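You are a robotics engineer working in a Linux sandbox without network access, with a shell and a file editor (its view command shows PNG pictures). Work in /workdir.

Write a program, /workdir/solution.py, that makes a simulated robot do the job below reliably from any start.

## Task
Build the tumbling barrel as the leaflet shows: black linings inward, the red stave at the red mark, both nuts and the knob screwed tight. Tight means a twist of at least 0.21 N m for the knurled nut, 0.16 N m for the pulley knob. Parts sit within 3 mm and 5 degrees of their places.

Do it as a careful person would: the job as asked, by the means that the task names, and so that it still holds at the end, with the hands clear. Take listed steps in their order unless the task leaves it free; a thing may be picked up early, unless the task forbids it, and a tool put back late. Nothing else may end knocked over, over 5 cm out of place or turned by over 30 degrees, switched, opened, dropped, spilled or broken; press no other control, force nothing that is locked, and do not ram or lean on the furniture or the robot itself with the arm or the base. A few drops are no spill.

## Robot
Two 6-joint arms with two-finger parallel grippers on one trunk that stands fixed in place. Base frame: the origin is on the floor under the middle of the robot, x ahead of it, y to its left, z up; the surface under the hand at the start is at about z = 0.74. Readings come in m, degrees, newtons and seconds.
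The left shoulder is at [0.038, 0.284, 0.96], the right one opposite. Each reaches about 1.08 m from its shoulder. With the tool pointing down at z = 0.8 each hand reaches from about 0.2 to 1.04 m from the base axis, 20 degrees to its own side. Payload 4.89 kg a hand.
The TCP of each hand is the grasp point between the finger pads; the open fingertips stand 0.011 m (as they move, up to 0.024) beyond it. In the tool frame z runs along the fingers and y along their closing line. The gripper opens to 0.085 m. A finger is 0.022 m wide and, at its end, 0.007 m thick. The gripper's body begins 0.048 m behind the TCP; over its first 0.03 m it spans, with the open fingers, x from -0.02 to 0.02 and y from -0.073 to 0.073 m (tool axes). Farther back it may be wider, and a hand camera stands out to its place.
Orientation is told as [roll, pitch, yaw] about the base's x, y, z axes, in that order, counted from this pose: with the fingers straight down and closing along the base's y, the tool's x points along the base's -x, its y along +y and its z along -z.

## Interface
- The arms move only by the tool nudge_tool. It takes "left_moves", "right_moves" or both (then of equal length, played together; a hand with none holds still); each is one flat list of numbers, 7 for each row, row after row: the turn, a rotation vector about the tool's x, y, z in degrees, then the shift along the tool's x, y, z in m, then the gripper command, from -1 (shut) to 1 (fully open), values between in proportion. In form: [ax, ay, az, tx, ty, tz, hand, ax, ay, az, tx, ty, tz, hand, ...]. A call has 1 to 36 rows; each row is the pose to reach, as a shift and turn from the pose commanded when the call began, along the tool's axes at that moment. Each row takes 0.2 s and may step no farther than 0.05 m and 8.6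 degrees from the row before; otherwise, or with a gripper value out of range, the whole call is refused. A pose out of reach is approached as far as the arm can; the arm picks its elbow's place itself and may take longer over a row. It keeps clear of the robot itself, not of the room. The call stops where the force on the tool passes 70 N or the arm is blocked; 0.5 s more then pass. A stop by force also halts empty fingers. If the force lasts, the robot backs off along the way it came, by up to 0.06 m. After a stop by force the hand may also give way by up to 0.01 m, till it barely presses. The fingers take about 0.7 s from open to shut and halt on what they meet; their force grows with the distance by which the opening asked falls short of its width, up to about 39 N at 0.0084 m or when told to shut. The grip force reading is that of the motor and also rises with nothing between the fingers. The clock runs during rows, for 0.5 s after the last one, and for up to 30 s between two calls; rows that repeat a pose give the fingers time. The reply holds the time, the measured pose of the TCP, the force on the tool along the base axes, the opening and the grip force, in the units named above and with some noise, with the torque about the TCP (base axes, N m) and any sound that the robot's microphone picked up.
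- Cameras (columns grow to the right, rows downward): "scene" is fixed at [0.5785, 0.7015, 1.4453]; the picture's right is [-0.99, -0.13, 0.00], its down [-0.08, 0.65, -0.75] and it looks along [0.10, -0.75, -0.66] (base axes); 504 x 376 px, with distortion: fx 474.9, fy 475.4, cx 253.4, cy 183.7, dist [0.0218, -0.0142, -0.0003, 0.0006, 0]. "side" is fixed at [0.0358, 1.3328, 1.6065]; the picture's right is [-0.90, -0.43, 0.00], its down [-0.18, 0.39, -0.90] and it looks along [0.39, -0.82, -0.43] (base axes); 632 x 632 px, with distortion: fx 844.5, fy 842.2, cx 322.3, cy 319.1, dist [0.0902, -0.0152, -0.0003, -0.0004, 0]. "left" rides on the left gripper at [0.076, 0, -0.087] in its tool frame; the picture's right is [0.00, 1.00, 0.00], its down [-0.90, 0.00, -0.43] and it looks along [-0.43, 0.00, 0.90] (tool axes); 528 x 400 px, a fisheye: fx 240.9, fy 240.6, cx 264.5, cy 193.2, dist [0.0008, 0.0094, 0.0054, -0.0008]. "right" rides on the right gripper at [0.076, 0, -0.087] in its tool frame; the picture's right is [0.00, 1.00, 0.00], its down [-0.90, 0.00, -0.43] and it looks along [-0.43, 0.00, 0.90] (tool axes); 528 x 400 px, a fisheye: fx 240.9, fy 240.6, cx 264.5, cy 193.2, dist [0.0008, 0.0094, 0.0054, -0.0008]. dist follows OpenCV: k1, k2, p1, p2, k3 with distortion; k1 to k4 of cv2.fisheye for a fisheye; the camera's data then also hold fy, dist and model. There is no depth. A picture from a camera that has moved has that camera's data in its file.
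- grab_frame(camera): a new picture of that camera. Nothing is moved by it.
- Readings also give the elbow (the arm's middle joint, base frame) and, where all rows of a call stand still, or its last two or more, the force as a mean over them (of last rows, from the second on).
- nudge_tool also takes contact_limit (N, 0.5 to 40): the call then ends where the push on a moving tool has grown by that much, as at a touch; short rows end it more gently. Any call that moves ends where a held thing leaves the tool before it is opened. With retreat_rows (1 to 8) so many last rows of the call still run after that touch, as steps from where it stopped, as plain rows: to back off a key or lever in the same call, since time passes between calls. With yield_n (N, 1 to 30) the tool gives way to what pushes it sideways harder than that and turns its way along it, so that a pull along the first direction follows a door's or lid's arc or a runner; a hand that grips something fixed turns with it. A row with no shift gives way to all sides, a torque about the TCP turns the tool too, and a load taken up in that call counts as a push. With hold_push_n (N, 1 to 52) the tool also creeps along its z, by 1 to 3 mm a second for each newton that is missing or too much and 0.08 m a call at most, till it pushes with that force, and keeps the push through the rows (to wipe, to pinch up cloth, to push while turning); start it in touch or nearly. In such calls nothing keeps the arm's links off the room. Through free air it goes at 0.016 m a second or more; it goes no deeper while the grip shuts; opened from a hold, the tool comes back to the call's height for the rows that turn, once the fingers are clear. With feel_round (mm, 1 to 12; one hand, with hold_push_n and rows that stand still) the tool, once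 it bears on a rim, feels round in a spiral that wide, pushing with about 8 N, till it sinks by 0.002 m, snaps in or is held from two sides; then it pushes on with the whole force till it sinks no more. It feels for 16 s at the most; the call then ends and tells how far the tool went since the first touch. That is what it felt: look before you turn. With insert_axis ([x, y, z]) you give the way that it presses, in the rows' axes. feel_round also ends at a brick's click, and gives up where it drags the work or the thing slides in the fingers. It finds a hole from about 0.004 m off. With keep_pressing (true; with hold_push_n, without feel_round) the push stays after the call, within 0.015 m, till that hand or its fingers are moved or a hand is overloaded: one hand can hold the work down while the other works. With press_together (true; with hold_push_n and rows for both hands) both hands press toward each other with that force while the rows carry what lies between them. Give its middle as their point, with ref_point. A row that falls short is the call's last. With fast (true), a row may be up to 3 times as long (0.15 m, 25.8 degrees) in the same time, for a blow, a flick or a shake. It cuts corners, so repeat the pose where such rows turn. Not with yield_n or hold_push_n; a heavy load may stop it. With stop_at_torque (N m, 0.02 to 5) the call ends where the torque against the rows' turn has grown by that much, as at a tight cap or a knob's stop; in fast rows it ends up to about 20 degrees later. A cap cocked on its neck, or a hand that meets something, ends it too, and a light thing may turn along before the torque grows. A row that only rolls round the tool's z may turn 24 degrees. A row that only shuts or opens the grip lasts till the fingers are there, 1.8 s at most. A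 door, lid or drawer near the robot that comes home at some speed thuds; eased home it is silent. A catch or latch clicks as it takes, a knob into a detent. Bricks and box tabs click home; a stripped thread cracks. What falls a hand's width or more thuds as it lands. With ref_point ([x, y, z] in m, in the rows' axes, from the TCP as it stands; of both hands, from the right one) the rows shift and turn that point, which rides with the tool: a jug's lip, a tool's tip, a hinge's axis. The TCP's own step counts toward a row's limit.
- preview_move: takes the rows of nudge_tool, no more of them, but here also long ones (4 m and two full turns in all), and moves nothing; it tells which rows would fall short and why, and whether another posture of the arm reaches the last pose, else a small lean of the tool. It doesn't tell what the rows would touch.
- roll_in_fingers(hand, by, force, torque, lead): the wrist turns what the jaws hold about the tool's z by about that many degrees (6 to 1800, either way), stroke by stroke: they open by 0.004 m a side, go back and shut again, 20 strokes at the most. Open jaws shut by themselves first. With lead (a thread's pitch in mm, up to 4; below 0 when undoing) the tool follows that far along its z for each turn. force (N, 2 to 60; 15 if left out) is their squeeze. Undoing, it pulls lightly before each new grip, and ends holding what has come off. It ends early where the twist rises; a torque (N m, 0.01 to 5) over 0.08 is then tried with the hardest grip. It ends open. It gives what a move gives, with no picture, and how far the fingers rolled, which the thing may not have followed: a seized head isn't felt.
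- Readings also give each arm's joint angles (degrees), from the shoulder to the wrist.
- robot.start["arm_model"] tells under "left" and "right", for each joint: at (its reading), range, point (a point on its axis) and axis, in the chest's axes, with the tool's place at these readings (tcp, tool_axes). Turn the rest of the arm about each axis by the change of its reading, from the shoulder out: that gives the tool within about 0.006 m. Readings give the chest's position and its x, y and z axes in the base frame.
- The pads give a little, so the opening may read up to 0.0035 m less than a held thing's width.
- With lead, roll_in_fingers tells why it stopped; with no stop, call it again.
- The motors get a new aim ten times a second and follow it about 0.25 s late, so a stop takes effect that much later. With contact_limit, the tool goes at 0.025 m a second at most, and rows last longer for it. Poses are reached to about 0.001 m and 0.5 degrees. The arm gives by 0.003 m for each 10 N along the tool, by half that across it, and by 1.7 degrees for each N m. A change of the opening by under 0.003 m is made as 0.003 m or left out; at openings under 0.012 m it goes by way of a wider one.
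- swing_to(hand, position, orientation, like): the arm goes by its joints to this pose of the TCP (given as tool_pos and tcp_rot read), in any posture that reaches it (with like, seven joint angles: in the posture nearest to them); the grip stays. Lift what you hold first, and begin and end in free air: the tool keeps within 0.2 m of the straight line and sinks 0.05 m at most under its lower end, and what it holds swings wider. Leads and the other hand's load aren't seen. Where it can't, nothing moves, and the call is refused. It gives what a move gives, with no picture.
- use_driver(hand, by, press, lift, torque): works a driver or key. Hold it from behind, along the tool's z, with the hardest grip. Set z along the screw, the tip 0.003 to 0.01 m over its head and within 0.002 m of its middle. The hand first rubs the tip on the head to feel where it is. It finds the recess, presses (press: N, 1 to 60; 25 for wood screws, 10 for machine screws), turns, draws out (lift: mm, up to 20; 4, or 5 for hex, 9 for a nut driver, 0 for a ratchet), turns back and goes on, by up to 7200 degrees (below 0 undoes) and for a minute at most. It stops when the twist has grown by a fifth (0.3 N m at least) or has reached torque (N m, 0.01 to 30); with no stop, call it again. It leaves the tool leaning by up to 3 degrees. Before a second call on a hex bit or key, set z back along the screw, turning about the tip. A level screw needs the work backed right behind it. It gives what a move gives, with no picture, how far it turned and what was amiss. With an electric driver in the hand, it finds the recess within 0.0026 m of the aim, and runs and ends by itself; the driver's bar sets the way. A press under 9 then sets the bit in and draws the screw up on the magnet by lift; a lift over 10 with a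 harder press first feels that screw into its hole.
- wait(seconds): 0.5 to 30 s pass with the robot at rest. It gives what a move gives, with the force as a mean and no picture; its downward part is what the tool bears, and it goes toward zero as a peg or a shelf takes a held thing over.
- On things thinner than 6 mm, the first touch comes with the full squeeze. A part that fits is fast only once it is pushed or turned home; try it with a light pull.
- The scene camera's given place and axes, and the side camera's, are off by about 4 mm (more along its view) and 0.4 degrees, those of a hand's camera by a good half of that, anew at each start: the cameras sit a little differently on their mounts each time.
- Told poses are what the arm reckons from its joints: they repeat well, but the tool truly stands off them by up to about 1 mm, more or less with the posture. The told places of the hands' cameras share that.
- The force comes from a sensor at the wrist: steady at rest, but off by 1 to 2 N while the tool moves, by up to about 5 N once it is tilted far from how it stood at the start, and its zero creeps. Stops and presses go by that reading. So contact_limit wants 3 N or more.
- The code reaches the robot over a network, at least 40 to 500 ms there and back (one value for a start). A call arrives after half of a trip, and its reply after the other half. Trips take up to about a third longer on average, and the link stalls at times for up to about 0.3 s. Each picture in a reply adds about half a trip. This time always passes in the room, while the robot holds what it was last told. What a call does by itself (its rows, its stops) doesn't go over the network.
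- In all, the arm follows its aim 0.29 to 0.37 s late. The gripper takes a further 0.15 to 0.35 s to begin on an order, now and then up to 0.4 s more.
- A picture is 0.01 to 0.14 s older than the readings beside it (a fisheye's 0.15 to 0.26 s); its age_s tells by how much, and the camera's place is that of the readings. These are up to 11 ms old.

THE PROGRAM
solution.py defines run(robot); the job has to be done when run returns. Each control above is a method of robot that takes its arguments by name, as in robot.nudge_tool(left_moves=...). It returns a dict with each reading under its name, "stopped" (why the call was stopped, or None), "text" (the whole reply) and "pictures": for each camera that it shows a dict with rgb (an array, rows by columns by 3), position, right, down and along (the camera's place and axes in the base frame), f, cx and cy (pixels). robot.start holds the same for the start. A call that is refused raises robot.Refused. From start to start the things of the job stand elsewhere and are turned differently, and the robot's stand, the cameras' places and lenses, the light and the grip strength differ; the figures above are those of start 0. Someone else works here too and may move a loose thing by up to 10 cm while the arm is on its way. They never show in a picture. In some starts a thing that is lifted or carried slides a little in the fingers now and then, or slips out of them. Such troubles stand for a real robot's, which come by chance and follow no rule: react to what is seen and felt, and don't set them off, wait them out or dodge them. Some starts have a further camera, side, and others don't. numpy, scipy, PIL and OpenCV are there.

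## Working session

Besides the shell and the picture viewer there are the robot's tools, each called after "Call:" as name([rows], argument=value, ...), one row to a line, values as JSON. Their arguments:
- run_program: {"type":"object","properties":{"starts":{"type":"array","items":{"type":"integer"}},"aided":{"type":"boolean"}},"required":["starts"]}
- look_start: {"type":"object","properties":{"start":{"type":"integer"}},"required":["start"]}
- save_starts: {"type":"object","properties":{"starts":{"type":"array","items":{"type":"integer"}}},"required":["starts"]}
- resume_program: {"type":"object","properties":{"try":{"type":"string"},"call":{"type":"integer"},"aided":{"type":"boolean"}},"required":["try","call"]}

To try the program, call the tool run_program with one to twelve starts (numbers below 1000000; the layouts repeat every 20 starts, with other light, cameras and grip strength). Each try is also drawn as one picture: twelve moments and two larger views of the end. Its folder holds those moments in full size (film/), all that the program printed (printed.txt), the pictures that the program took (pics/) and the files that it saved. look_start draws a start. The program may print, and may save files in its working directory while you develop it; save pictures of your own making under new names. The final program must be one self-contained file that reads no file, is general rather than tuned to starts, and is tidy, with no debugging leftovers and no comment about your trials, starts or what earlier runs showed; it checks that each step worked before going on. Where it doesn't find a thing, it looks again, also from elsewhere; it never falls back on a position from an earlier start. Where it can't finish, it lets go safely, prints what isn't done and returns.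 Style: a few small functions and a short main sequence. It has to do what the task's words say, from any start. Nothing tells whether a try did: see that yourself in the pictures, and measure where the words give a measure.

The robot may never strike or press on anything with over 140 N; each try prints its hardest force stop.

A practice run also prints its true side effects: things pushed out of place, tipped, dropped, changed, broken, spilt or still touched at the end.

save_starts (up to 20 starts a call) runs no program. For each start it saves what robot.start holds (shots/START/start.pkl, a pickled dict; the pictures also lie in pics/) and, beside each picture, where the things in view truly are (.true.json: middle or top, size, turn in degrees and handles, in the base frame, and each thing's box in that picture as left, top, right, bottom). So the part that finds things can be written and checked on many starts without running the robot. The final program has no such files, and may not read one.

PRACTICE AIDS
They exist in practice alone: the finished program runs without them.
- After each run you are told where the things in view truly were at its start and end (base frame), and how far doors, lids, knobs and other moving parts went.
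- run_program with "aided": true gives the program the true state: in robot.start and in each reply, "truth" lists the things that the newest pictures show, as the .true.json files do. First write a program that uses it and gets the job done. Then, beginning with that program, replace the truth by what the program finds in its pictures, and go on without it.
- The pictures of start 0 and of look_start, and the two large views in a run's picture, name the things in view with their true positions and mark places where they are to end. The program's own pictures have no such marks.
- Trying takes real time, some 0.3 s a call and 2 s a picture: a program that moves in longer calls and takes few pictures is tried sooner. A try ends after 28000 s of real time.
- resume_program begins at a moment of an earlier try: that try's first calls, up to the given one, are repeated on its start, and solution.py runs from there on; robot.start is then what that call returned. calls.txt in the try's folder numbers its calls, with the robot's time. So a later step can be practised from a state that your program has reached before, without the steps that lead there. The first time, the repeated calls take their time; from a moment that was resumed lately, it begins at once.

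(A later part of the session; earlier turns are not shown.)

```bash
cd /workdir && cat dev/p2_see.py
```

```text
# ---------------------------------------------------------------- pictures

def fingertip(width):
    """How far the fingertips stand beyond the TCP at this opening."""
    return np.interp(width, [0, 0.028, 0.04, 0.055, 0.07, 0.085], [0.0238, 0.0233, 0.0222, 0.0198, 0.016, 0.0106])


class View:
    """A picture from a hand's camera. Colours are scaled so that the table is about (1, 1, 1)."""

    def __init__(self, arm, picture):
        self.arm, self.lens, self.pose = arm, picture, arm.pose
        self.clear = self.free_of_fingers(arm.width)
        self.rgb = picture["rgb"].astype(np.float32) + 1
        if arm.tint is None:
            arm.tint = self.table_colour()
        self.rgb /= arm.tint
        bare = self.clear & (np.ptp(self.rgb, axis=2) < 0.07 * self.rgb[..., 1]) & (self.rgb[..., 1] > 0.45)
        if bare.sum() > 3000:
            self.rgb /= np.median(self.rgb[bare])

    def camera(self, error=None):
        error = self.arm.camera_error if error is None else error
        axes = tool_axes(self.pose)
        return self.pose[:3] + axes @ (CAMERA_PLACE + error[:3]), axes @ turn(error[3:]) @ CAMERA_AXES

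    def project(self, points, error=None):
        place, axes = self.camera(error)
        x, y, z = np.moveaxis((points - place) @ axes, -1, 0)
        radius = np.hypot(x, y) + 1e-12
        angle = np.arctan2(radius, z)
        scale = angle * np.polyval([*self.lens["dist"][::-1], 1], np.minimum(angle, 1.5) ** 2) / radius
        return np.stack([self.lens["cx"] + self.lens["f"] * x * scale,
                         self.lens["cy"] + self.lens["fy"] * y * scale], -1)

    def free_of_fingers(self, width):
        """The pixels that show neither the gripper nor the lens's black corners."""
        mask = np.zeros(self.lens["rgb"].shape[:2], np.uint8)
        cv2.circle(mask, (round(self.lens["cx"]), round(self.lens["cy"])), 255, 1, -1)
        half, tip = width / 2, fingertip(width)
        pad = [(0.012, y, z) for y in (half - 0.001, half + 0.015) for z in (tip + 0.001, tip - 0.04)]
        link = [(0.02, half - 0.002, tip - 0.038), (0.02, half + 0.032, tip - 0.034),
                (0.02, 0.003, -0.07), (0.02, 0.08, -0.07)]
        body = [(0.022, y, z) for y in (0, 0.06) for z in (-0.046, -0.085)]
        for corners in (pad, link, body):
            for side in (1, -1):
                points = np.vstack([np.multiply(corners, [x, side, 1]) for x in (1, -1)])
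                pixels = self.project(points @ tool_axes(self.pose).T + self.pose[:3])
                cv2.fillConvexPoly(mask, cv2.convexHull(pixels.round().astype(np.int32)), 0)
        mask[[0, 1, -2, -1]] = 0
        mask[:, [0, 1, -2, -1]] = 0
        return mask > 0

    def without(self, solids):
        """This view, less what these convex solids cover."""
        mask = self.clear.astype(np.uint8)
        for corners in solids:
            between = (corners[:, None] + corners[None]).reshape(-1, 3) / 2
            cv2.fillConvexPoly(mask, cv2.convexHull(self.project(between).round().astype(np.int32)), 0)
        view = copy.copy(self)
        view.clear = mask > 0
        return view

    def from_hand(self):
        """This view, for poses that are counted from the hand's."""
        view = copy.copy(self)
        view.pose = np.zeros(6)
        return view

    def sample(self, pixels):
        """Colours at these pixels, and which of them are in clear view."""
        u, v = pixels.reshape(-1, pixels.shape[-2], 2).astype(np.float32).transpose(2, 0, 1)
        colours = cv2.remap(self.rgb, u, v, cv2.INTER_LINEAR).reshape(*pixels.shape[:-1], 3)
        seen = cv2.remap(self.clear.astype(np.uint8), u, v, cv2.INTER_NEAREST).reshape(pixels.shape[:-1])
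        return colours + 1e-3, seen > 0

    def from_above(self, low, high, z, cell):
        """The level plane at height z as a map: places, colours and what is in clear view."""
        x, y = np.meshgrid(*[np.arange(a, b, cell) for a, b in zip(low, high)], indexing="ij")
        points = np.stack([x, y, np.full_like(x, z)], -1)
        return (points[..., :2], *self.sample(self.project(points)))

    def table_colour(self):
        y = np.clip(self.pose[1], -0.3, 0.2)
        _, colours, seen = self.from_above((0.6, y - 0.28), (0.95, y + 0.28), TABLE, 0.004)
        colours = colours[seen & (colours.min(-1) > 50)]
        hue = np.log(colours[:, ::2] / colours[:, 1:2])
        count, red, blue = np.histogram2d(*hue.T, bins=np.arange(-0.8, 0.8, 0.02))
        i, j = np.unravel_index(ndimage.gaussian_filter(count, 1).argmax(), count.shape)
        return np.median(colours[np.abs(hue - [red[i] + 0.01, blue[j] + 0.01]).max(1) < 0.04], axis=0)


def look(arm):
    arm.settle()
    return View(arm, arm.robot.grab_frame(camera=arm.side)["pictures"][arm.side])


# ---------------------------------------------------------------- fitting outlines

# An edge sample is a row: point, direction, the colour that its left side (seen from above) has
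# more of, and the side from which it shows: its right (1), its left (-1) or any (0), as a vector.
BRIGHT, WARM, RED, BLUE, ANY = np.array([[0.5, 0.4, 0.1], [1, 0, -1], [1, -1, 0], [-0.7, 0, 0.7], [0, 0, 0]])


def edge(start, end, colour, count, shows=0, margin=0.15):
    start, end = np.array(start, float), np.array(end, float)
    way = (end - start) / np.linalg.norm(end - start)
    return np.array([[*(start + (end - start) * s), *way, *colour, *(shows * np.cross(way, UP[:3]))]
                     for s in np.linspace(margin, 1 - margin, count)])


def polygon(corners, z, colour, count, shows=0, margin=0.15):
    corners = [(x, y, z) for x, y in corners]
    return np.vstack([edge(a, b, colour, count, shows, margin) for a, b in zip(corners, np.roll(corners, -1, 0))])


def rectangle(middle, half, angle=0.0):
    corners = np.multiply([(1, 1), (-1, 1), (-1, -1), (1, -1)], half)
    return corners @ np.array([heading(angle), heading(angle + 90)]) + middle


def circle(radius, z, colour, count, shows=0, middle=(0, 0)):
    return np.array([[*(middle + radius * heading(a)), z, *heading(a + 90), 0, *colour, *(shows * heading(a)), 0]
                     for a in np.arange(count) * 360 / count])


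def shifted(model, pose):
    """A model's edges as they lie when it stands at this pose."""
    points, ways, colours, sides = np.split(model, 4, 1)
    return np.hstack([to_world(pose, points), ways @ spin(pose).T, colours, sides @ spin(pose).T])


def agreement(change, colour):
    """How much a change of colour across an edge goes the expected way."""
    return np.where(colour.any(-1), np.sum(change * colour, -1), np.linalg.norm(change, axis=-1) / 1.7)


def find_edges(view, model, pose, reach, error):
    """For each sample in view: its row, the pixel of the best edge across it, the way across and the contrast."""
    points, ways = to_world(pose, model[:, :3]), model[:, 3:6] @ spin(pose).T
    facing = np.sum(model[:, 9:] @ spin(pose).T * (view.camera(error)[0] - points), 1)
    pixels = view.project(points, error)
    along = view.project(points + 1e-4 * ways, error) - pixels
    along /= np.linalg.norm(along, axis=1, keepdims=True)
    across = along[:, ::-1] * [-1, 1]
    steps = np.arange(-reach - 2, reach + 2.01, 0.25)
    grid = pixels[:, None] + steps[:, None] * across[:, None]
    colours, seen = view.sample(np.stack([grid + k * along[:, None] for k in (-1, 0, 1)]))
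    slope = -4 * ndimage.gaussian_filter1d(colours.mean(0), 2.4, axis=1, order=1)[:, 7:-7]
    score = agreement(slope, model[:, None, 6:9])
    best = score[:, 1:-1].argmax(1) + 1
    before, peak, after = (score[np.arange(len(best)), best + k] for k in (-1, 0, 1))
    offset = steps[7 + best] + 0.125 * np.clip((before - after) / (before - 2 * peak + after - 1e-9), -2, 2)
    rows = np.flatnonzero((seen[1, :, 8:-8].all(1) | (model is FINGERS)) & (facing >= 0))
    return rows, (pixels + offset[:, None] * across)[rows], across[rows], peak[rows]


FINGERS = np.vstack([edge((x, side * y, z), (to_x, side * to_y, to_z), -side * BRIGHT, count, margin=0.25)
                     for side in (1, -1) for x, y, z, to_x, to_y, to_z, count in (
                         (-0.0096, 0.04225, -0.009, 0.0096, 0.04225, -0.009, 5),
                         (0.0096, 0.04225, -0.009, 0.0096, 0.04225, 0.011, 5),
                         (-0.0096, 0.05055, -0.009, -0.0096, 0.04225, -0.009, 3),
                         (-0.0096, 0.05055, 0.003, -0.0096, 0.05055, -0.009, 3))])


def fit(views, model, pose, free=(0, 1, 5), reaches=(5, 3, 1.5), calibrate=False):
    """Lays a model's edges on those in the views, changing the free entries of its pose.

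    Returns the pose and the share of the edges in view that then match. With calibrate, the
    camera's mounting error is solved as well, with the open fingers as a second mark.
    """
    state = np.concatenate([pose, views[0].arm.camera_error])
    free = list(free) + list(range(6, 12)) * calibrate
    scale = np.repeat([0.001, 0.06 / model[:, :3].std(0).max(), 0.001, 0.3], 3)[free]
    start = state[free]
    sights = [(view, model, state[:6]) for view in views] + [(view, FINGERS, view.pose) for view in views] * calibrate

    def misses(change):
        state[free] = start + change * scale
        gaps = [np.sum((view.project(to_world(at, edges[rows, :3]), state[6:]) - pixels) * across, 1) * (peak > 0.012)
                for (view, edges, at), (rows, pixels, across, peak) in zip(sights, found)]
        return np.concatenate(gaps + [0.02 * change])

    change = np.zeros(len(free))
    for reach in reaches:
        found = [find_edges(*sight, reach, state[6:]) for sight in sights]
        change = least_squares(misses, change, loss="cauchy", f_scale=max(0.3, reach / 6), max_nfev=30).x
        left = misses(change)[:-len(free)]
    match = np.sum((np.abs(left) < 0.7) & (left != 0)) / max(len(left), min(0.3 * len(model), 40) * len(views))
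    if calibrate and match > 0.6:
        views[0].arm.camera_error = state[6:].copy()
    return state[:6].copy(), match


def contrast_at(view, model, pose, shifts, step):
    """For each shift of the pose, how well the colours on both sides of the model's edges agree with it."""
    points, inward = to_world(pose, model[:, :3]), np.cross([0, 0, 1], model[:, 3:6]) @ spin(pose).T
    (left, seen), (right, _) = [view.sample(view.project(points + side * step * inward + shifts[:, None]))
                                for side in (1, -1)]
    return np.sum(np.clip(agreement(left - right, model[:, 6:9]), -0.15, 0.15) * seen, 1)


def search(views, model, pose, yaws, span, step=0.004, free=(0, 1)):
    """Tries the model all round this pose, fits it at the likeliest places and returns the best fit."""
    offsets = np.arange(-span, span + step / 2, step)
    shifts = np.stack(np.meshgrid(offsets, offsets, [0.0]), -1).reshape(-1, 3)
    turned = [pose + yaw * YAW for yaw in yaws]
    scores = np.array([sum(contrast_at(view, model[::2], at, shifts, 0.8 * step) for view in views) for at in turned])
    peaks = ndimage.maximum_filter(scores.reshape(len(yaws), len(offsets), -1), 5).reshape(scores.shape) == scores
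    likeliest = np.argwhere(peaks)[np.argsort(-scores[peaks])[:4]]
    free += (5,) * (len(yaws) > 1)
    return max((fit(views, model, turned[i] + [*shifts[j], 0, 0, 0], free) for i, j in likeliest), key=lambda f: f[1])
```

```bash
cd /workdir && cat dev/p4_find.py
```

```text
# ---------------------------------------------------------------- finding things

MAP_LOW, MAP_HIGH, CELL = np.array([0.25, -0.85]), np.array([1.25, 0.6]), 0.0025
PARKING = {"left": (0.35, 0.45), "right": (0.35, -0.35)}
LOOKOUTS = {"left": [(0.6, 0.22), (0.84, 0.2)], "right": [(0.55, -0.33), (0.84, -0.33), (0.8, -0.05), (0.55, 0.0)]}
Block = namedtuple("Block", "pose radius height half", defaults=((0, 0),))


def share(mask, inner, outer):
    """For each cell of a map, the share of a ring round it that lies in the mask."""
    steps = np.arange(-int(outer / CELL), int(outer / CELL) + 1) * CELL
    distance = np.hypot(*np.meshgrid(steps, steps))
    ring = ((distance >= inner) & (distance <= outer)).astype(np.float32)
    return cv2.filter2D(mask.astype(np.float32), -1, ring / ring.sum(), borderType=cv2.BORDER_CONSTANT)


def spots(views, part):
    """Where a patch of the part's colour and size lies on the table: (score, pose), best first."""
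    found = []
    for view in views:
        places, colours, seen = view.from_above(MAP_LOW, MAP_HIGH, TABLE + 0.7 * part.height, CELL)
        inside, around = part.coloured(*hue(colours)) & seen, is_table(*hue(colours)) & seen
        rim = part.radius + 0.003 + 0.3 * part.height
        score = share(inside, 0.4 * part.radius, 0.9 * part.radius) * share(around, rim, rim + 0.008 + 0.1 * rim)
        score = cv2.GaussianBlur(score, (0, 0), 0.1 * part.radius / CELL)
        score /= 1 + 2 * apart(places, view.camera()[0]) ** 2
        for cell in zip(*np.nonzero((score > 0.08) & (score == ndimage.maximum_filter(score, 15)))):
            found.append((score[cell], pose_at(places[cell], TABLE)))
    kept = []
    for score, pose in sorted(found, key=lambda spot: -spot[0]):
        if all(apart(pose, other) > 1.5 * part.radius for _, other in kept):
            kept.append((score, pose))
    return kept


def find_large(views, part, edges, span, least, taken=()):
    """The pose at which the model fits best, of the free places where the part's colour shows; or None."""
    places = [pose for _, pose in spots(views, part) if all(apart(pose, other) > 0.15 for other in taken)]
    fits = [search([min(views, key=lambda view: apart(view.camera()[0], pose))], edges, pose,
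                   range(0, part.period, 5), span, free=(0, 1, 2)) for pose in places[:3]]
    pose, match = max(fits, key=lambda found: found[1], default=(None, 0))
    return pose_at(pose, TABLE, pose[5]) if match > least else None


def turned_to_mark(views, foot):
    """Of the eight turns at which the foot's groove looks the same, the one that has the red mark in its place."""
    mark = [(*(radius * heading(MARK + angle)), FOOT_TOP) for radius in (0.08, 0.087) for angle in (-6, 0, 6)]

    def redness(pose):
        samples = [view.sample(view.project(to_world(pose, mark))) for view in views]
        return sum(np.sum(is_red(*hue(colours)) & seen) for colours, seen in samples)

    return max((foot + 45 * eighth * YAW for eighth in range(8)), key=redness)


def coloured_share(views, part, points):
    """The share of these points, as far as they are in view, that have the part's colour."""
    samples = [view.sample(view.project(points)) for view in views]
    coloured = sum(np.sum(part.coloured(*hue(colours)) & seen, -1) for colours, seen in samples)
    return coloured / np.maximum(sum(seen.sum(-1) for _, seen in samples), points.shape[-2] / 2)


def find_flat(views, part, pose, span, step, free=(0, 1)):
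    """The kind and pose of a round part that lies flat about this pose, and by how much it passes as such."""
    found = []
    for kind in (KNOB, UPTURNED_KNOB) if part is KNOB else (part,):
        at, match = search(views, kind.edges, pose, range(0, kind.period, 5), span, step, free)
        coloured = coloured_share(views, part, to_world(at, rims(part)))
        found.append((at, min(match + 0.15 * (part is KNOB) - 0.6, coloured - 0.15)))
    pose, margin = max(found, key=lambda option: option[1])
    hole, face = (sum(view.sample(view.project(to_world(pose, circle(radius, part.height, ANY, 12)[:, :3])))[0].mean()
                      for view in views) for radius in (0.0015, 0.009))
    return UPTURNED_KNOB if part is KNOB and hole < 0.6 * face else part, pose, margin


def find_lying(views, part, pose, span, step):
    """The pose at which a round part on its rim best covers its colour about this pose, and how well."""
    offsets = np.arange(-span, span + step / 2, step)
    shifts = np.stack(np.meshgrid(offsets, offsets, [0.0]), -1).reshape(-1, 1, 3)
    points = to_world(pose_at((-part.height / 2, 0), part.width / 2, 0, (0, 90)), rims(part))
    yaws = np.arange(-90, 90, 7.5)
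    scores = np.array([coloured_share(views, part, to_world(pose + yaw * YAW, points) + shifts) for yaw in yaws])
    smooth = ndimage.gaussian_filter(scores.reshape(len(yaws), len(offsets), -1), 0.8,
                                     mode=("wrap", "constant", "constant"))
    i, j = np.unravel_index(smooth.argmax(), scores.shape)
    return pose + pose_at(shifts[j, 0], 0, yaws[i]), scores[i, j]


def square_turn(view, pose):
    """By how much the pulley's square hole is turned from this pose, told by the slopes of brightness round it."""
    points = np.insert(np.mgrid[-25:26, -25:26].transpose(1, 2, 0) * 0.0004, 2, PULLEY.height, -1)
    light = view.sample(view.project(to_world(pose, points)))[0].mean(-1)
    along, across = np.gradient(ndimage.gaussian_filter(light, 1))
    return np.angle(np.sum((along ** 2 + across ** 2) * np.exp(4j * np.arctan2(across, along))), deg=True) / 4


def gap_to(block, points):
    """How far each point is from a block: an upright box whose sides are rounded out by its radius."""
    local = (points - block.pose[:3]) @ spin(block.pose)
    aside = np.linalg.norm(np.maximum(np.abs(local[..., :2]) - block.half, 0), axis=-1) - block.radius
    return np.hypot(np.maximum(aside, 0), np.maximum(local[..., 2] - block.height, 0))


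class Bench:
    """What is known of the table and of the things on it."""

    def __init__(self):
        self.foot, self.rack, self.stray, self.last_held = None, None, None, np.zeros(6)
        self.stock = [(BAR, pose_at(slot, RACK_FLOOR)) for slot in BAR_SLOTS]
        self.stock += [(STAVE, pose_at(slot, RACK_FLOOR)) for slot in STAVE_SLOTS]
        self.wanted = [PLATE, SPACER, SPACER, NUT, NUT, PULLEY, KNOB]
        self.loose, self.built, self.tried, self.attempt = [], [], [], 0
        self.ever_bare, self.to_tall = False, np.ones((1, 1))

    def has(self, seat):
        return any(taken is seat for _, taken in self.built)

    def rack_edges(self):
        return np.vstack([RACK.edges] + [shifted(kind.edges, slot) for kind, slot in self.stock])

    def barrel_edges(self):
        """The foot's edges; once the top plate is on, its own and those of the topmost parts on it."""
        parts = [(kind, seat) for kind, seat in self.built if isinstance(kind, Part)]
        edges = np.zeros((0, 12)) if parts else np.vstack([FOOT.edges, ROD_TIPS]) if self.built else FOOT.edges
        for kind, seat in parts:
            edges = np.vstack([edges[apart(edges, seat) > kind.radius + 0.001], shifted(kind.edges, seat)])
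        return edges

    def things(self):
        """The kind and pose of the foot and of all that belongs on it."""
        things = [(kind, compose(self.rack, slot)) for kind, slot in self.stock] + self.loose + [(FOOT, self.foot)]
        return things + [(kind, compose(self.foot, seat)) for kind, seat in self.built]

    def posts(self):
        """The corners of each stave and bar that may hide something, as long as the top plate is not on."""
        return [corners_of(*thing) for thing in self.things() if isinstance(thing[0], Post) and PLATE in self.wanted]

    def blocks(self, but=None):
        """Simple solids that cover the known things."""
        things = self.things()
        blocks = [Block(pose, kind.radius, kind.height) if isinstance(kind, Part)
                  else Block(pose, 0, kind.height, kind.corners.max(0)[:2]) for kind, pose in things if pose is not but]
        blocks += [Block(pose, 0.026, 0.072) for kind, pose in things if pose is not but and kind is PLATE]
        blocks += [Block(compose(self.foot, pose_at((x, 0), 0)), 0.005, ROD_TOP) for x in (-ROD_SPAN, ROD_SPAN)]
        return blocks + [self.rack_block()]

    def rack_block(self):
        return Block(compose(self.rack, pose_at(RACK_BASE[0], 0)), 0, RACK.height, RACK_BASE[1])

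    def room(self, points, but=None, over=0):
        """How far each point is from the nearest thing that reaches higher than this over the table."""
        cells = np.moveaxis((points[..., :2] - MAP_LOW) / CELL, -1, 0)
        to_tall = ndimage.map_coordinates(self.to_tall, cells, order=0, mode="nearest")
        blocks = [block for block in self.blocks(but) if block.pose[2] + block.height > TABLE + over + 0.001]
        return np.min([to_tall] + [gap_to(block, points) for block in blocks], 0)

    def ground(self, places, radius):
        """The height of the highest thing within this radius of each place."""
        points = np.insert(places[..., :2], 2, TABLE, -1)
        return np.max([(block.pose[2] + block.height - TABLE) * (gap_to(block, points) < radius)
                       for block in self.blocks()], 0)

    def read_large(self, views):
        """Finds the foot and the stave holder, if they are not known yet. Returns whether both are."""
        if self.foot is None:
            foot = find_large(views, FOOT, FOOT.edges, 0.012, 0.5)
            self.foot = None if foot is None else turned_to_mark(views, foot)
        if self.rack is None:
            self.rack = find_large(views, RACK, self.rack_edges(), 0.088, 0.33)
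        return self.foot is not None and self.rack is not None

    def lacks(self, part):
        return sum(kind is part for kind, _ in self.loose) < sum(kind is part for kind in self.wanted)

    def read_loose(self, views):
        """Finds the parts that still lie on the table. Each place goes to the part that suits it best."""
        plate = find_large(views, PLATE, PLATE.edges, 0.012, 0.38, [self.foot]) if PLATE in self.wanted else None
        self.loose = [] if plate is None else [(PLATE, plate)]
        barrel = FOOT._replace(height=FOOT_TOP if PLATE in self.wanted else NUT_SEAT)
        beside = [view.without([corners_of(barrel, self.foot)]) for view in views]
        found = [(score * 0.7 ** sum(apart(pose, place) < 0.015 for place in self.tried), part, pose)
                 for part in (SPACER, NUT, PULLEY, KNOB) if self.lacks(part) for score, pose in spots(beside, part)
                 if score > 0.35 and apart(pose, self.foot) > 0.1 and self.room(pose[None, :3], over=np.inf) > 0
                 and gap_to(self.rack_block(), pose[:3]) > 0]
        for _, part, pose in sorted(found, key=lambda spot: -spot[0]):
            if self.lacks(part) and all(apart(pose, at) > max(kind.radius, part.radius) for kind, at in self.loose):
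                self.loose.append((part, pose))

    def read_on_top(self, views, part, seat_height):
        """Looks for a part that has fallen on the top plate or over its seat."""
        known = [corners_of(kind, at) for kind, at in self.things() if isinstance(kind, Part) and kind.radius < 0.03]
        views = [view.without(known) for view in views]
        _, pose, margin = max((find_flat(views, part, self.foot + height * UP, 0.1, 0.003, (0, 1, 2, 3, 4))
                               for height in (SPACER_SEAT, seat_height)), key=lambda found: found[2])
        if margin > 0 and pose[2] > TABLE + PLATE_SEAT:
            self.loose.append((part, pose if lean_of(pose) > 6 else pose_at(pose, pose[2], pose[5])))

    def read_table(self, views):
        """Finds the table's front and right edges, and where tall things such as the leaflet stand."""
        maps = [view.from_above(MAP_LOW, MAP_HIGH, TABLE, CELL) for view in views]
        bare = np.any([is_table(*hue(colours)) & seen for _, colours, seen in maps], 0)
        labels, _ = ndimage.label(ndimage.binary_opening(bare, iterations=3))
        self.ever_bare |= labels == np.bincount(labels[labels > 0]).argmax()
        self.front, self.wall = MAP_LOW + CELL * np.array([np.argmax(self.ever_bare.sum(k) > 80) for k in (1, 0)])
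        points = np.insert(maps[0][0], 2, TABLE, -1)
        unknown = ~self.ever_bare & (points[..., 0] > self.front)
        unknown &= np.min([gap_to(block, points) for block in self.blocks()], 0) > 0.015
        cores = CELL * ndimage.distance_transform_edt(unknown) >= 0.02
        self.to_tall = CELL * ndimage.distance_transform_edt(~cores) - 0.02


def park(arm):
    """Takes the hand to its own side, higher than the other arm's wrist ever comes."""
    arm.travel(pose_at(PARKING[arm.side], 1.45), 1.06)


def overview(arm, again=0):
    """Views of the table from above; from other places each time that it is taken again."""
    views, yaw = [], (0, 70, -70, 140)[again % 4]
    for x, y in LOOKOUTS[arm.side]:
        arm.travel(arm.within_reach(pose_at((x, y + 0.07 * (again % 4) * arm.inward), 1.06, yaw)), 1.06)
        views.append(look(arm))
    return views


def survey(left, right, bench):
    """Finds everything on the table."""
    for again in range(3):
        views = overview(left, again)
        park(left)
        views += overview(right, again)
        if bench.read_large(views):
            bench.read_loose(views)
            bench.read_table(views)
            right.wall = bench.wall
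            return
        park(right)
    raise Trouble("the barrel's foot or the stave holder is not to be seen")


def look_over(arm, bench, again=0):
    views = overview(arm, again)
    bench.read_loose(views)
    bench.read_table(views)


def place_of(arm, bench, part):
    """Where such a part lies, any on the barrel first; the table is looked over again while none is known."""
    for again in range(4):
        known = [pose for kind, pose in bench.loose if kind is part]
        if known:
            return min(known, key=lambda pose: apart(pose, arm.base) - 10 * pose[2])
        look_over(arm, bench, again)
    raise Trouble(f"the {part.name} is not to be seen")


def carried_solids(arm):
    """The corners of what the hand holds."""
    return [] if arm.load is None else [corners_of(arm.load[0], compose(arm.pose, arm.load[1]))]


def measure_barrel(arm, bench, calibrate=False):
    """Updates the barrel's pose from three views, and returns them. Calibrating also measures the camera's mount."""
    if calibrate:
        arm.opening = 0.085
    for _ in range(3):
        views, middle = [], bearing(bench.foot[:3] - arm.base)
        for turned, z, ahead in ((-85, 0.94, 0.03), (0, 1.02, -0.06), (85, 0.94, 0.03)):
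            z, ahead = (z, ahead) if calibrate else (1.05, -0.04)
            yaw = middle + turned
            arm.travel(arm.within_reach(pose_at(bench.foot[:2] + ahead * heading(yaw), z, yaw)), z)
            views.append(look(arm).without(carried_solids(arm)))
        pose, match = fit([view.without(bench.posts()) for view in views], bench.barrel_edges(), bench.foot,
                          reaches=(14, 9, 5, 3, 1.5, 1.5) if calibrate else (5, 3, 1.5), calibrate=calibrate)
        if match > (0.6 if calibrate else 0.4) and apart(pose, bench.foot) < 0.02:
            bench.foot = pose
            return views
        bench.foot, _ = search(views, bench.barrel_edges(), bench.foot, range(-20, 21, 5), 0.12)
    raise Trouble("the barrel is not to be seen")


def barrel_has_moved(bench, view, slack=0.0018):
    """Whether this view fails to show the barrel where it is thought to be."""
    pose, match = fit([view.without(carried_solids(view.arm) + bench.posts())], bench.barrel_edges(), bench.foot)
    return match < 0.3 or apart(pose, bench.foot) > slack or abs(pose[5] - bench.foot[5]) > 1400 * slack


def measure_rack(arm, bench):
    """Looks down at the stave holder and updates its pose."""
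    for again in range(4):
        yaw = (0, 0, 90, -90)[again]
        arm.travel(arm.within_reach(pose_at(bench.rack[:2] + 0.05 * heading(yaw), 1.02, yaw)))
        view = look(arm)
        pose, match = fit([view], bench.rack_edges(), bench.rack, reaches=(6, 4, 2.5, 1.5))
        if match > 0.43:
            bench.rack = pose
            return
        pose, match = search([view], bench.rack_edges(), bench.rack, range(-45, 46, 5), 0.12)
        if match > 0.33:
            bench.rack = pose
    raise Trouble("the stave holder is not to be seen")


def read_staves(arm, bench):
    """Looks at the staves from one side. Puts the red one first and notes which way each black lining faces."""
    arm.travel(arm.within_reach(arm.easiest(compose(bench.rack, pose_at((-0.1, 0), 0.28)))))
    view = look(arm)

    def colour(slot, x, z):
        points = to_world(compose(bench.rack, slot), [(x, y, z) for y in np.linspace(-0.015, 0.015, 7)])
        return hue(np.median(view.sample(view.project(points))[0], 0))

    slots = sorted((pose_at(slot, RACK_FLOOR) for slot in STAVE_SLOTS), key=lambda slot: -colour(slot, 0, 0.12)[0])
    slots[1:] = sorted(slots[1:], key=lambda slot: apart(compose(bench.rack, slot), bench.foot))
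    if not is_red(*colour(slots[0], 0, 0.12)):
        raise Trouble("the red stave is not to be seen")
    faces = [colour(slot, -0.005, 0.1) for slot in slots]
    bench.stock[2:] = [(STAVE, slot + 180 * YAW * (red - blue < 0.3)) for slot, (red, blue, _) in zip(slots, faces)]


def has_slid(view):
    """Whether the held part has moved in the fingers."""
    part, held = view.arm.load
    edges = circle(0.0279, PULLEY.height, ANY, 48, shows=-1) if part is PULLEY else part.edges
    return abs(fit([view.from_hand()], edges, held, (0,), (7, 3, 1.5))[0][0] - held[0]) > 0.0023


def slide_of_post(view):
    """How far the held post has slid along the fingers: its ends must show as edges, its top as plain."""
    kind, held = view.arm.load
    view, rings = view.from_hand(), to_world(held, kind.corners).reshape(4, 4, 3)
    shifts = np.mgrid[-4:5, 0:1, -64:7].reshape(3, -1).T * (0.0004, 0, 0.0005)

    def strength(ring, side, inward=0):
        ends = sorted(rings[ring] + (inward, 0, 0), key=lambda corner: side * corner[0])[:2]
        pixels = view.project(np.linspace(*ends, 9)[2:-2] + shifts[:, None])
        step = np.linalg.norm(np.log(view.sample(pixels + (0, 1))[0] / view.sample(pixels - (0, 1))[0]).mean(1), axis=1)
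        return step / (step + 0.2)

    score = 0.7 * strength(0, 1) + 0.4 * strength(2, 1) + 0.6 * strength(3, 1) + strength(3, -1)
    score -= np.max([strength(3, -1, -inward) for inward in np.arange(0.004, np.ptp(rings[..., 0]) - 0.004, 0.001)], 0)
    slide = shifts[np.argmax(score + 0.15 * (np.abs(shifts[:, 2]) < 0.0015)), 2]
    return slide * (slide < -0.0025)


def views_round(arm, place, again=0):
    """Views of a place from above and from four sides."""
    arm.opening, views = 0.085, []
    for turned, back in ((-135, 0.09), (-45, 0.09), (0, -0.06), (45, 0.09), (135, 0.09)):
        yaw = arm.swing(place) + turned + 20 * (0, 1, -1)[again % 3]
        arm.travel(arm.within_reach(pose_at(place[:2] - back * heading(yaw), 0.98, yaw)), 0.98)
        views.append(look(arm))
    return views


def likeness(view, bench, kind):
    """How well each pixel suits a post's plain faces, and how well a stave's lining or a bar's shaded sides."""
    red, blue, light = hue(cv2.GaussianBlur(view.rgb, (0, 0), 0.7))
    if kind is STAVE:
        unexplained = view.without([corners_of(*thing) for thing in bench.things()]).clear
        suits = ((red - blue > 0.18) * (light > 0.1) * np.where(unexplained, 1, 0.55),
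                 (red - blue < 0.3) & (light < np.where(blue - red < 0.27, 0.45, 0.3)))
    else:
        white = (blue - red > 0.04) & (blue - red < 0.25) & (light > 0.45)
        white &= cv2.blur(np.float32(white), (45, 45)) < 0.45
        suits = white & (light > 1), np.maximum(0.65 * white, 0.45 * is_table(red, blue, light))
    return cv2.GaussianBlur(np.float32((2 * np.dstack(suits) - 1) * view.clear[..., None]), (0, 0), 1.2)


def guess_post(views, bench, kind, near, tilt):
    """Poses with about this tilt at which a post covers most of its colours: random ones, improved by trial."""
    random, half = np.random.default_rng(0), np.ptp(kind.corners, axis=0) / 2
    normals = np.eye(3)[random.choice(3, 200, p=1 / half / np.sum(1 / half))] * random.choice([-1, 1], (200, 1))
    points = np.where(normals, normals, random.uniform(-1, 1, (200, 3))) * half
    lined = (normals[:, 0] > 0) & np.all(np.abs(points[:, 1:]) < (0.021, 0.045), 1)
    maps = [likeness(view, bench, kind) for view in views]

    def cover(middles, turns, count):
        places = middles[:, None] + points[:count] @ turns.swapaxes(1, 2)
        outward = normals[:count] @ turns.swapaxes(1, 2)
        second = lined[:count] if kind is STAVE else outward[..., 2] < 0.6
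        total = 0
        for view, suits in zip(views, maps):
            rays = view.camera()[0] - places
            size = np.maximum(np.sum(outward * rays, -1), 0) / np.linalg.norm(rays, axis=-1)
            found = cv2.remap(suits, np.float32(view.project(places)), None, cv2.INTER_LINEAR)
            total += np.mean(size * np.where(second, found[..., 1], found[..., 0]), 1)
        lowest = middles[:, 2] - np.abs(turns[:, 2]) @ half - TABLE
        astray = (middles[:, 0] < bench.front) | (bench.room(middles, over=np.inf) < 0.02)
        return total - astray - 100 * np.abs(lowest - np.clip(lowest, 0, FOOT_TOP))

    angles = random.uniform(0, 360, 15000), tilt * random.choice([-1, 1, -0.87, 0.87], 15000)
    turns = Rotation.from_euler("ZY", np.transpose(angles), degrees=True).as_matrix()
    middles = random.normal(near[:2], 0.02 + tilt / 1500, (15000, 2))
    middles = np.insert(middles, 2, TABLE + np.abs(turns[:, 2]) @ half, 1)
    middles[::2, 2] += bench.ground(middles[::2], 0.001)
    scores = cover(middles, turns, 40)
    for keep, spread in zip(np.linspace(100, 30, 16).astype(int), np.geomspace(1, 0.15, 16)):
        best = np.argsort(-scores)[:keep]
        shape = 16, keep, 6
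        change = random.normal(0, spread, shape) * random.integers(0, 2, shape) * (10, 10, 10, 10, 10, 20)
        change[:2] = [[0 * YAW], [180 * YAW]]
        middles = (middles[best] + change[..., :3] / 1000).reshape(-1, 3)
        turns = np.tile(turns[best], (16, 1, 1)) @ turn(change[..., 3:].reshape(-1, 3))
        scores = cover(middles, turns, 200)
        kept = scores.reshape(16, keep).argmax(0) * keep + np.arange(keep)
        middles, turns, scores = middles[kept], turns[kept], scores[kept]
    order = np.argsort(-scores)
    for rank, i in enumerate(order):
        if scores[i] > 0 and np.all(apart(middles[order[:rank]], middles[i]) > 0.015):
            axes = turns[i] @ turn([180 * (turns[i][2, 2] < 0), 0, 0])
            yield pose_of(middles[i] - half[2] * axes[:, 2], axes)


def foot_first(views, pose, near):
    """A stave's pose, counted from the end with the wide bare margin, or else from the end nearer to its fall."""
    def doubt(pose):
        margin = to_world(pose, [(0.005, y, z) for y in (-0.012, 0, 0.012) for z in (0.013, 0.015, 0.017)])
        rays = np.array([view.camera()[0] - margin[4] for view in views])
        facing = np.maximum(rays @ spin(pose)[:, 0] / np.linalg.norm(rays, axis=1) - 0.2, 0)
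        light = facing @ [view.sample(view.project(margin))[0].mean() for view in views]
        return np.linalg.norm(pose[:3] - near[:3]) - 10 * light

    return min(pose, end_for_end(STAVE, pose), key=doubt)


def laid_flat(views, kind, pose):
    """The best fit of a fallen post among the poses that lie flat on the table."""
    under = as_fallen(kind, pose)[1]
    lying = compose(inverse(under), pose)
    flat, match = fit(views, shifted(outline(kind), lying), pose_at(under, TABLE, under[5]), reaches=(6, 4, 2, 1.5))
    return compose(flat, lying), match + 0.2 * (match > 0.5)


def find_post(views, bench, kind, near):
    """The pose of a stave or bar that stands or lies about this place; None if it is not to be seen."""
    views = [view.without(bench.posts()) for view in views]
    guesses = [pose for tilt in (0, 90) for pose in guess_post(views, bench, kind, near, tilt)]
    if kind is STAVE:
        guesses += [end_for_end(kind, pose) for pose in guesses]
    else:
        guesses += [pose + roll * YAW for pose in guesses for roll in (30, 60)]
    fits = [fit(views, outline(kind), pose, range(6), (4, 3, 2, 1.5, 1.5)) for pose in guesses]
    fits += [laid_flat(views, kind, pose) for pose, _ in fits if abs(lean_of(pose) - 90) < 15]
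    pose, match = max(fits, key=lambda found: found[1], default=(None, 0))
    if match < 0.47:
        return None
    if kind is STAVE:
        pose = foot_first(views, pose, near)
    if lean_of(pose) < 3:
        pose = pose_at(to_world(pose, kind.height / 2 * UP[:3]), pose[2], pose[5])
    lowest = corners_of(kind, pose)[:, 2].min() - TABLE
    return pose - lowest * (lowest < 0.0045) * UP
```

```bash
cd /workdir && cat dev/p[0-9]_*.py > solution.py && python3 -c "import solution" && (python3 -m pyflakes solution.py; true) && awk 'length>120' solution.py | wc -l && grep -n "open(\|pickle\|truth\|aided" solution.py; wc -l solution.py; cp -r dev dev_070; cp solution.py dev_070/solution_final.py
```

```text
0
1682 solution.py
python3.13: No module named pyflakes
```

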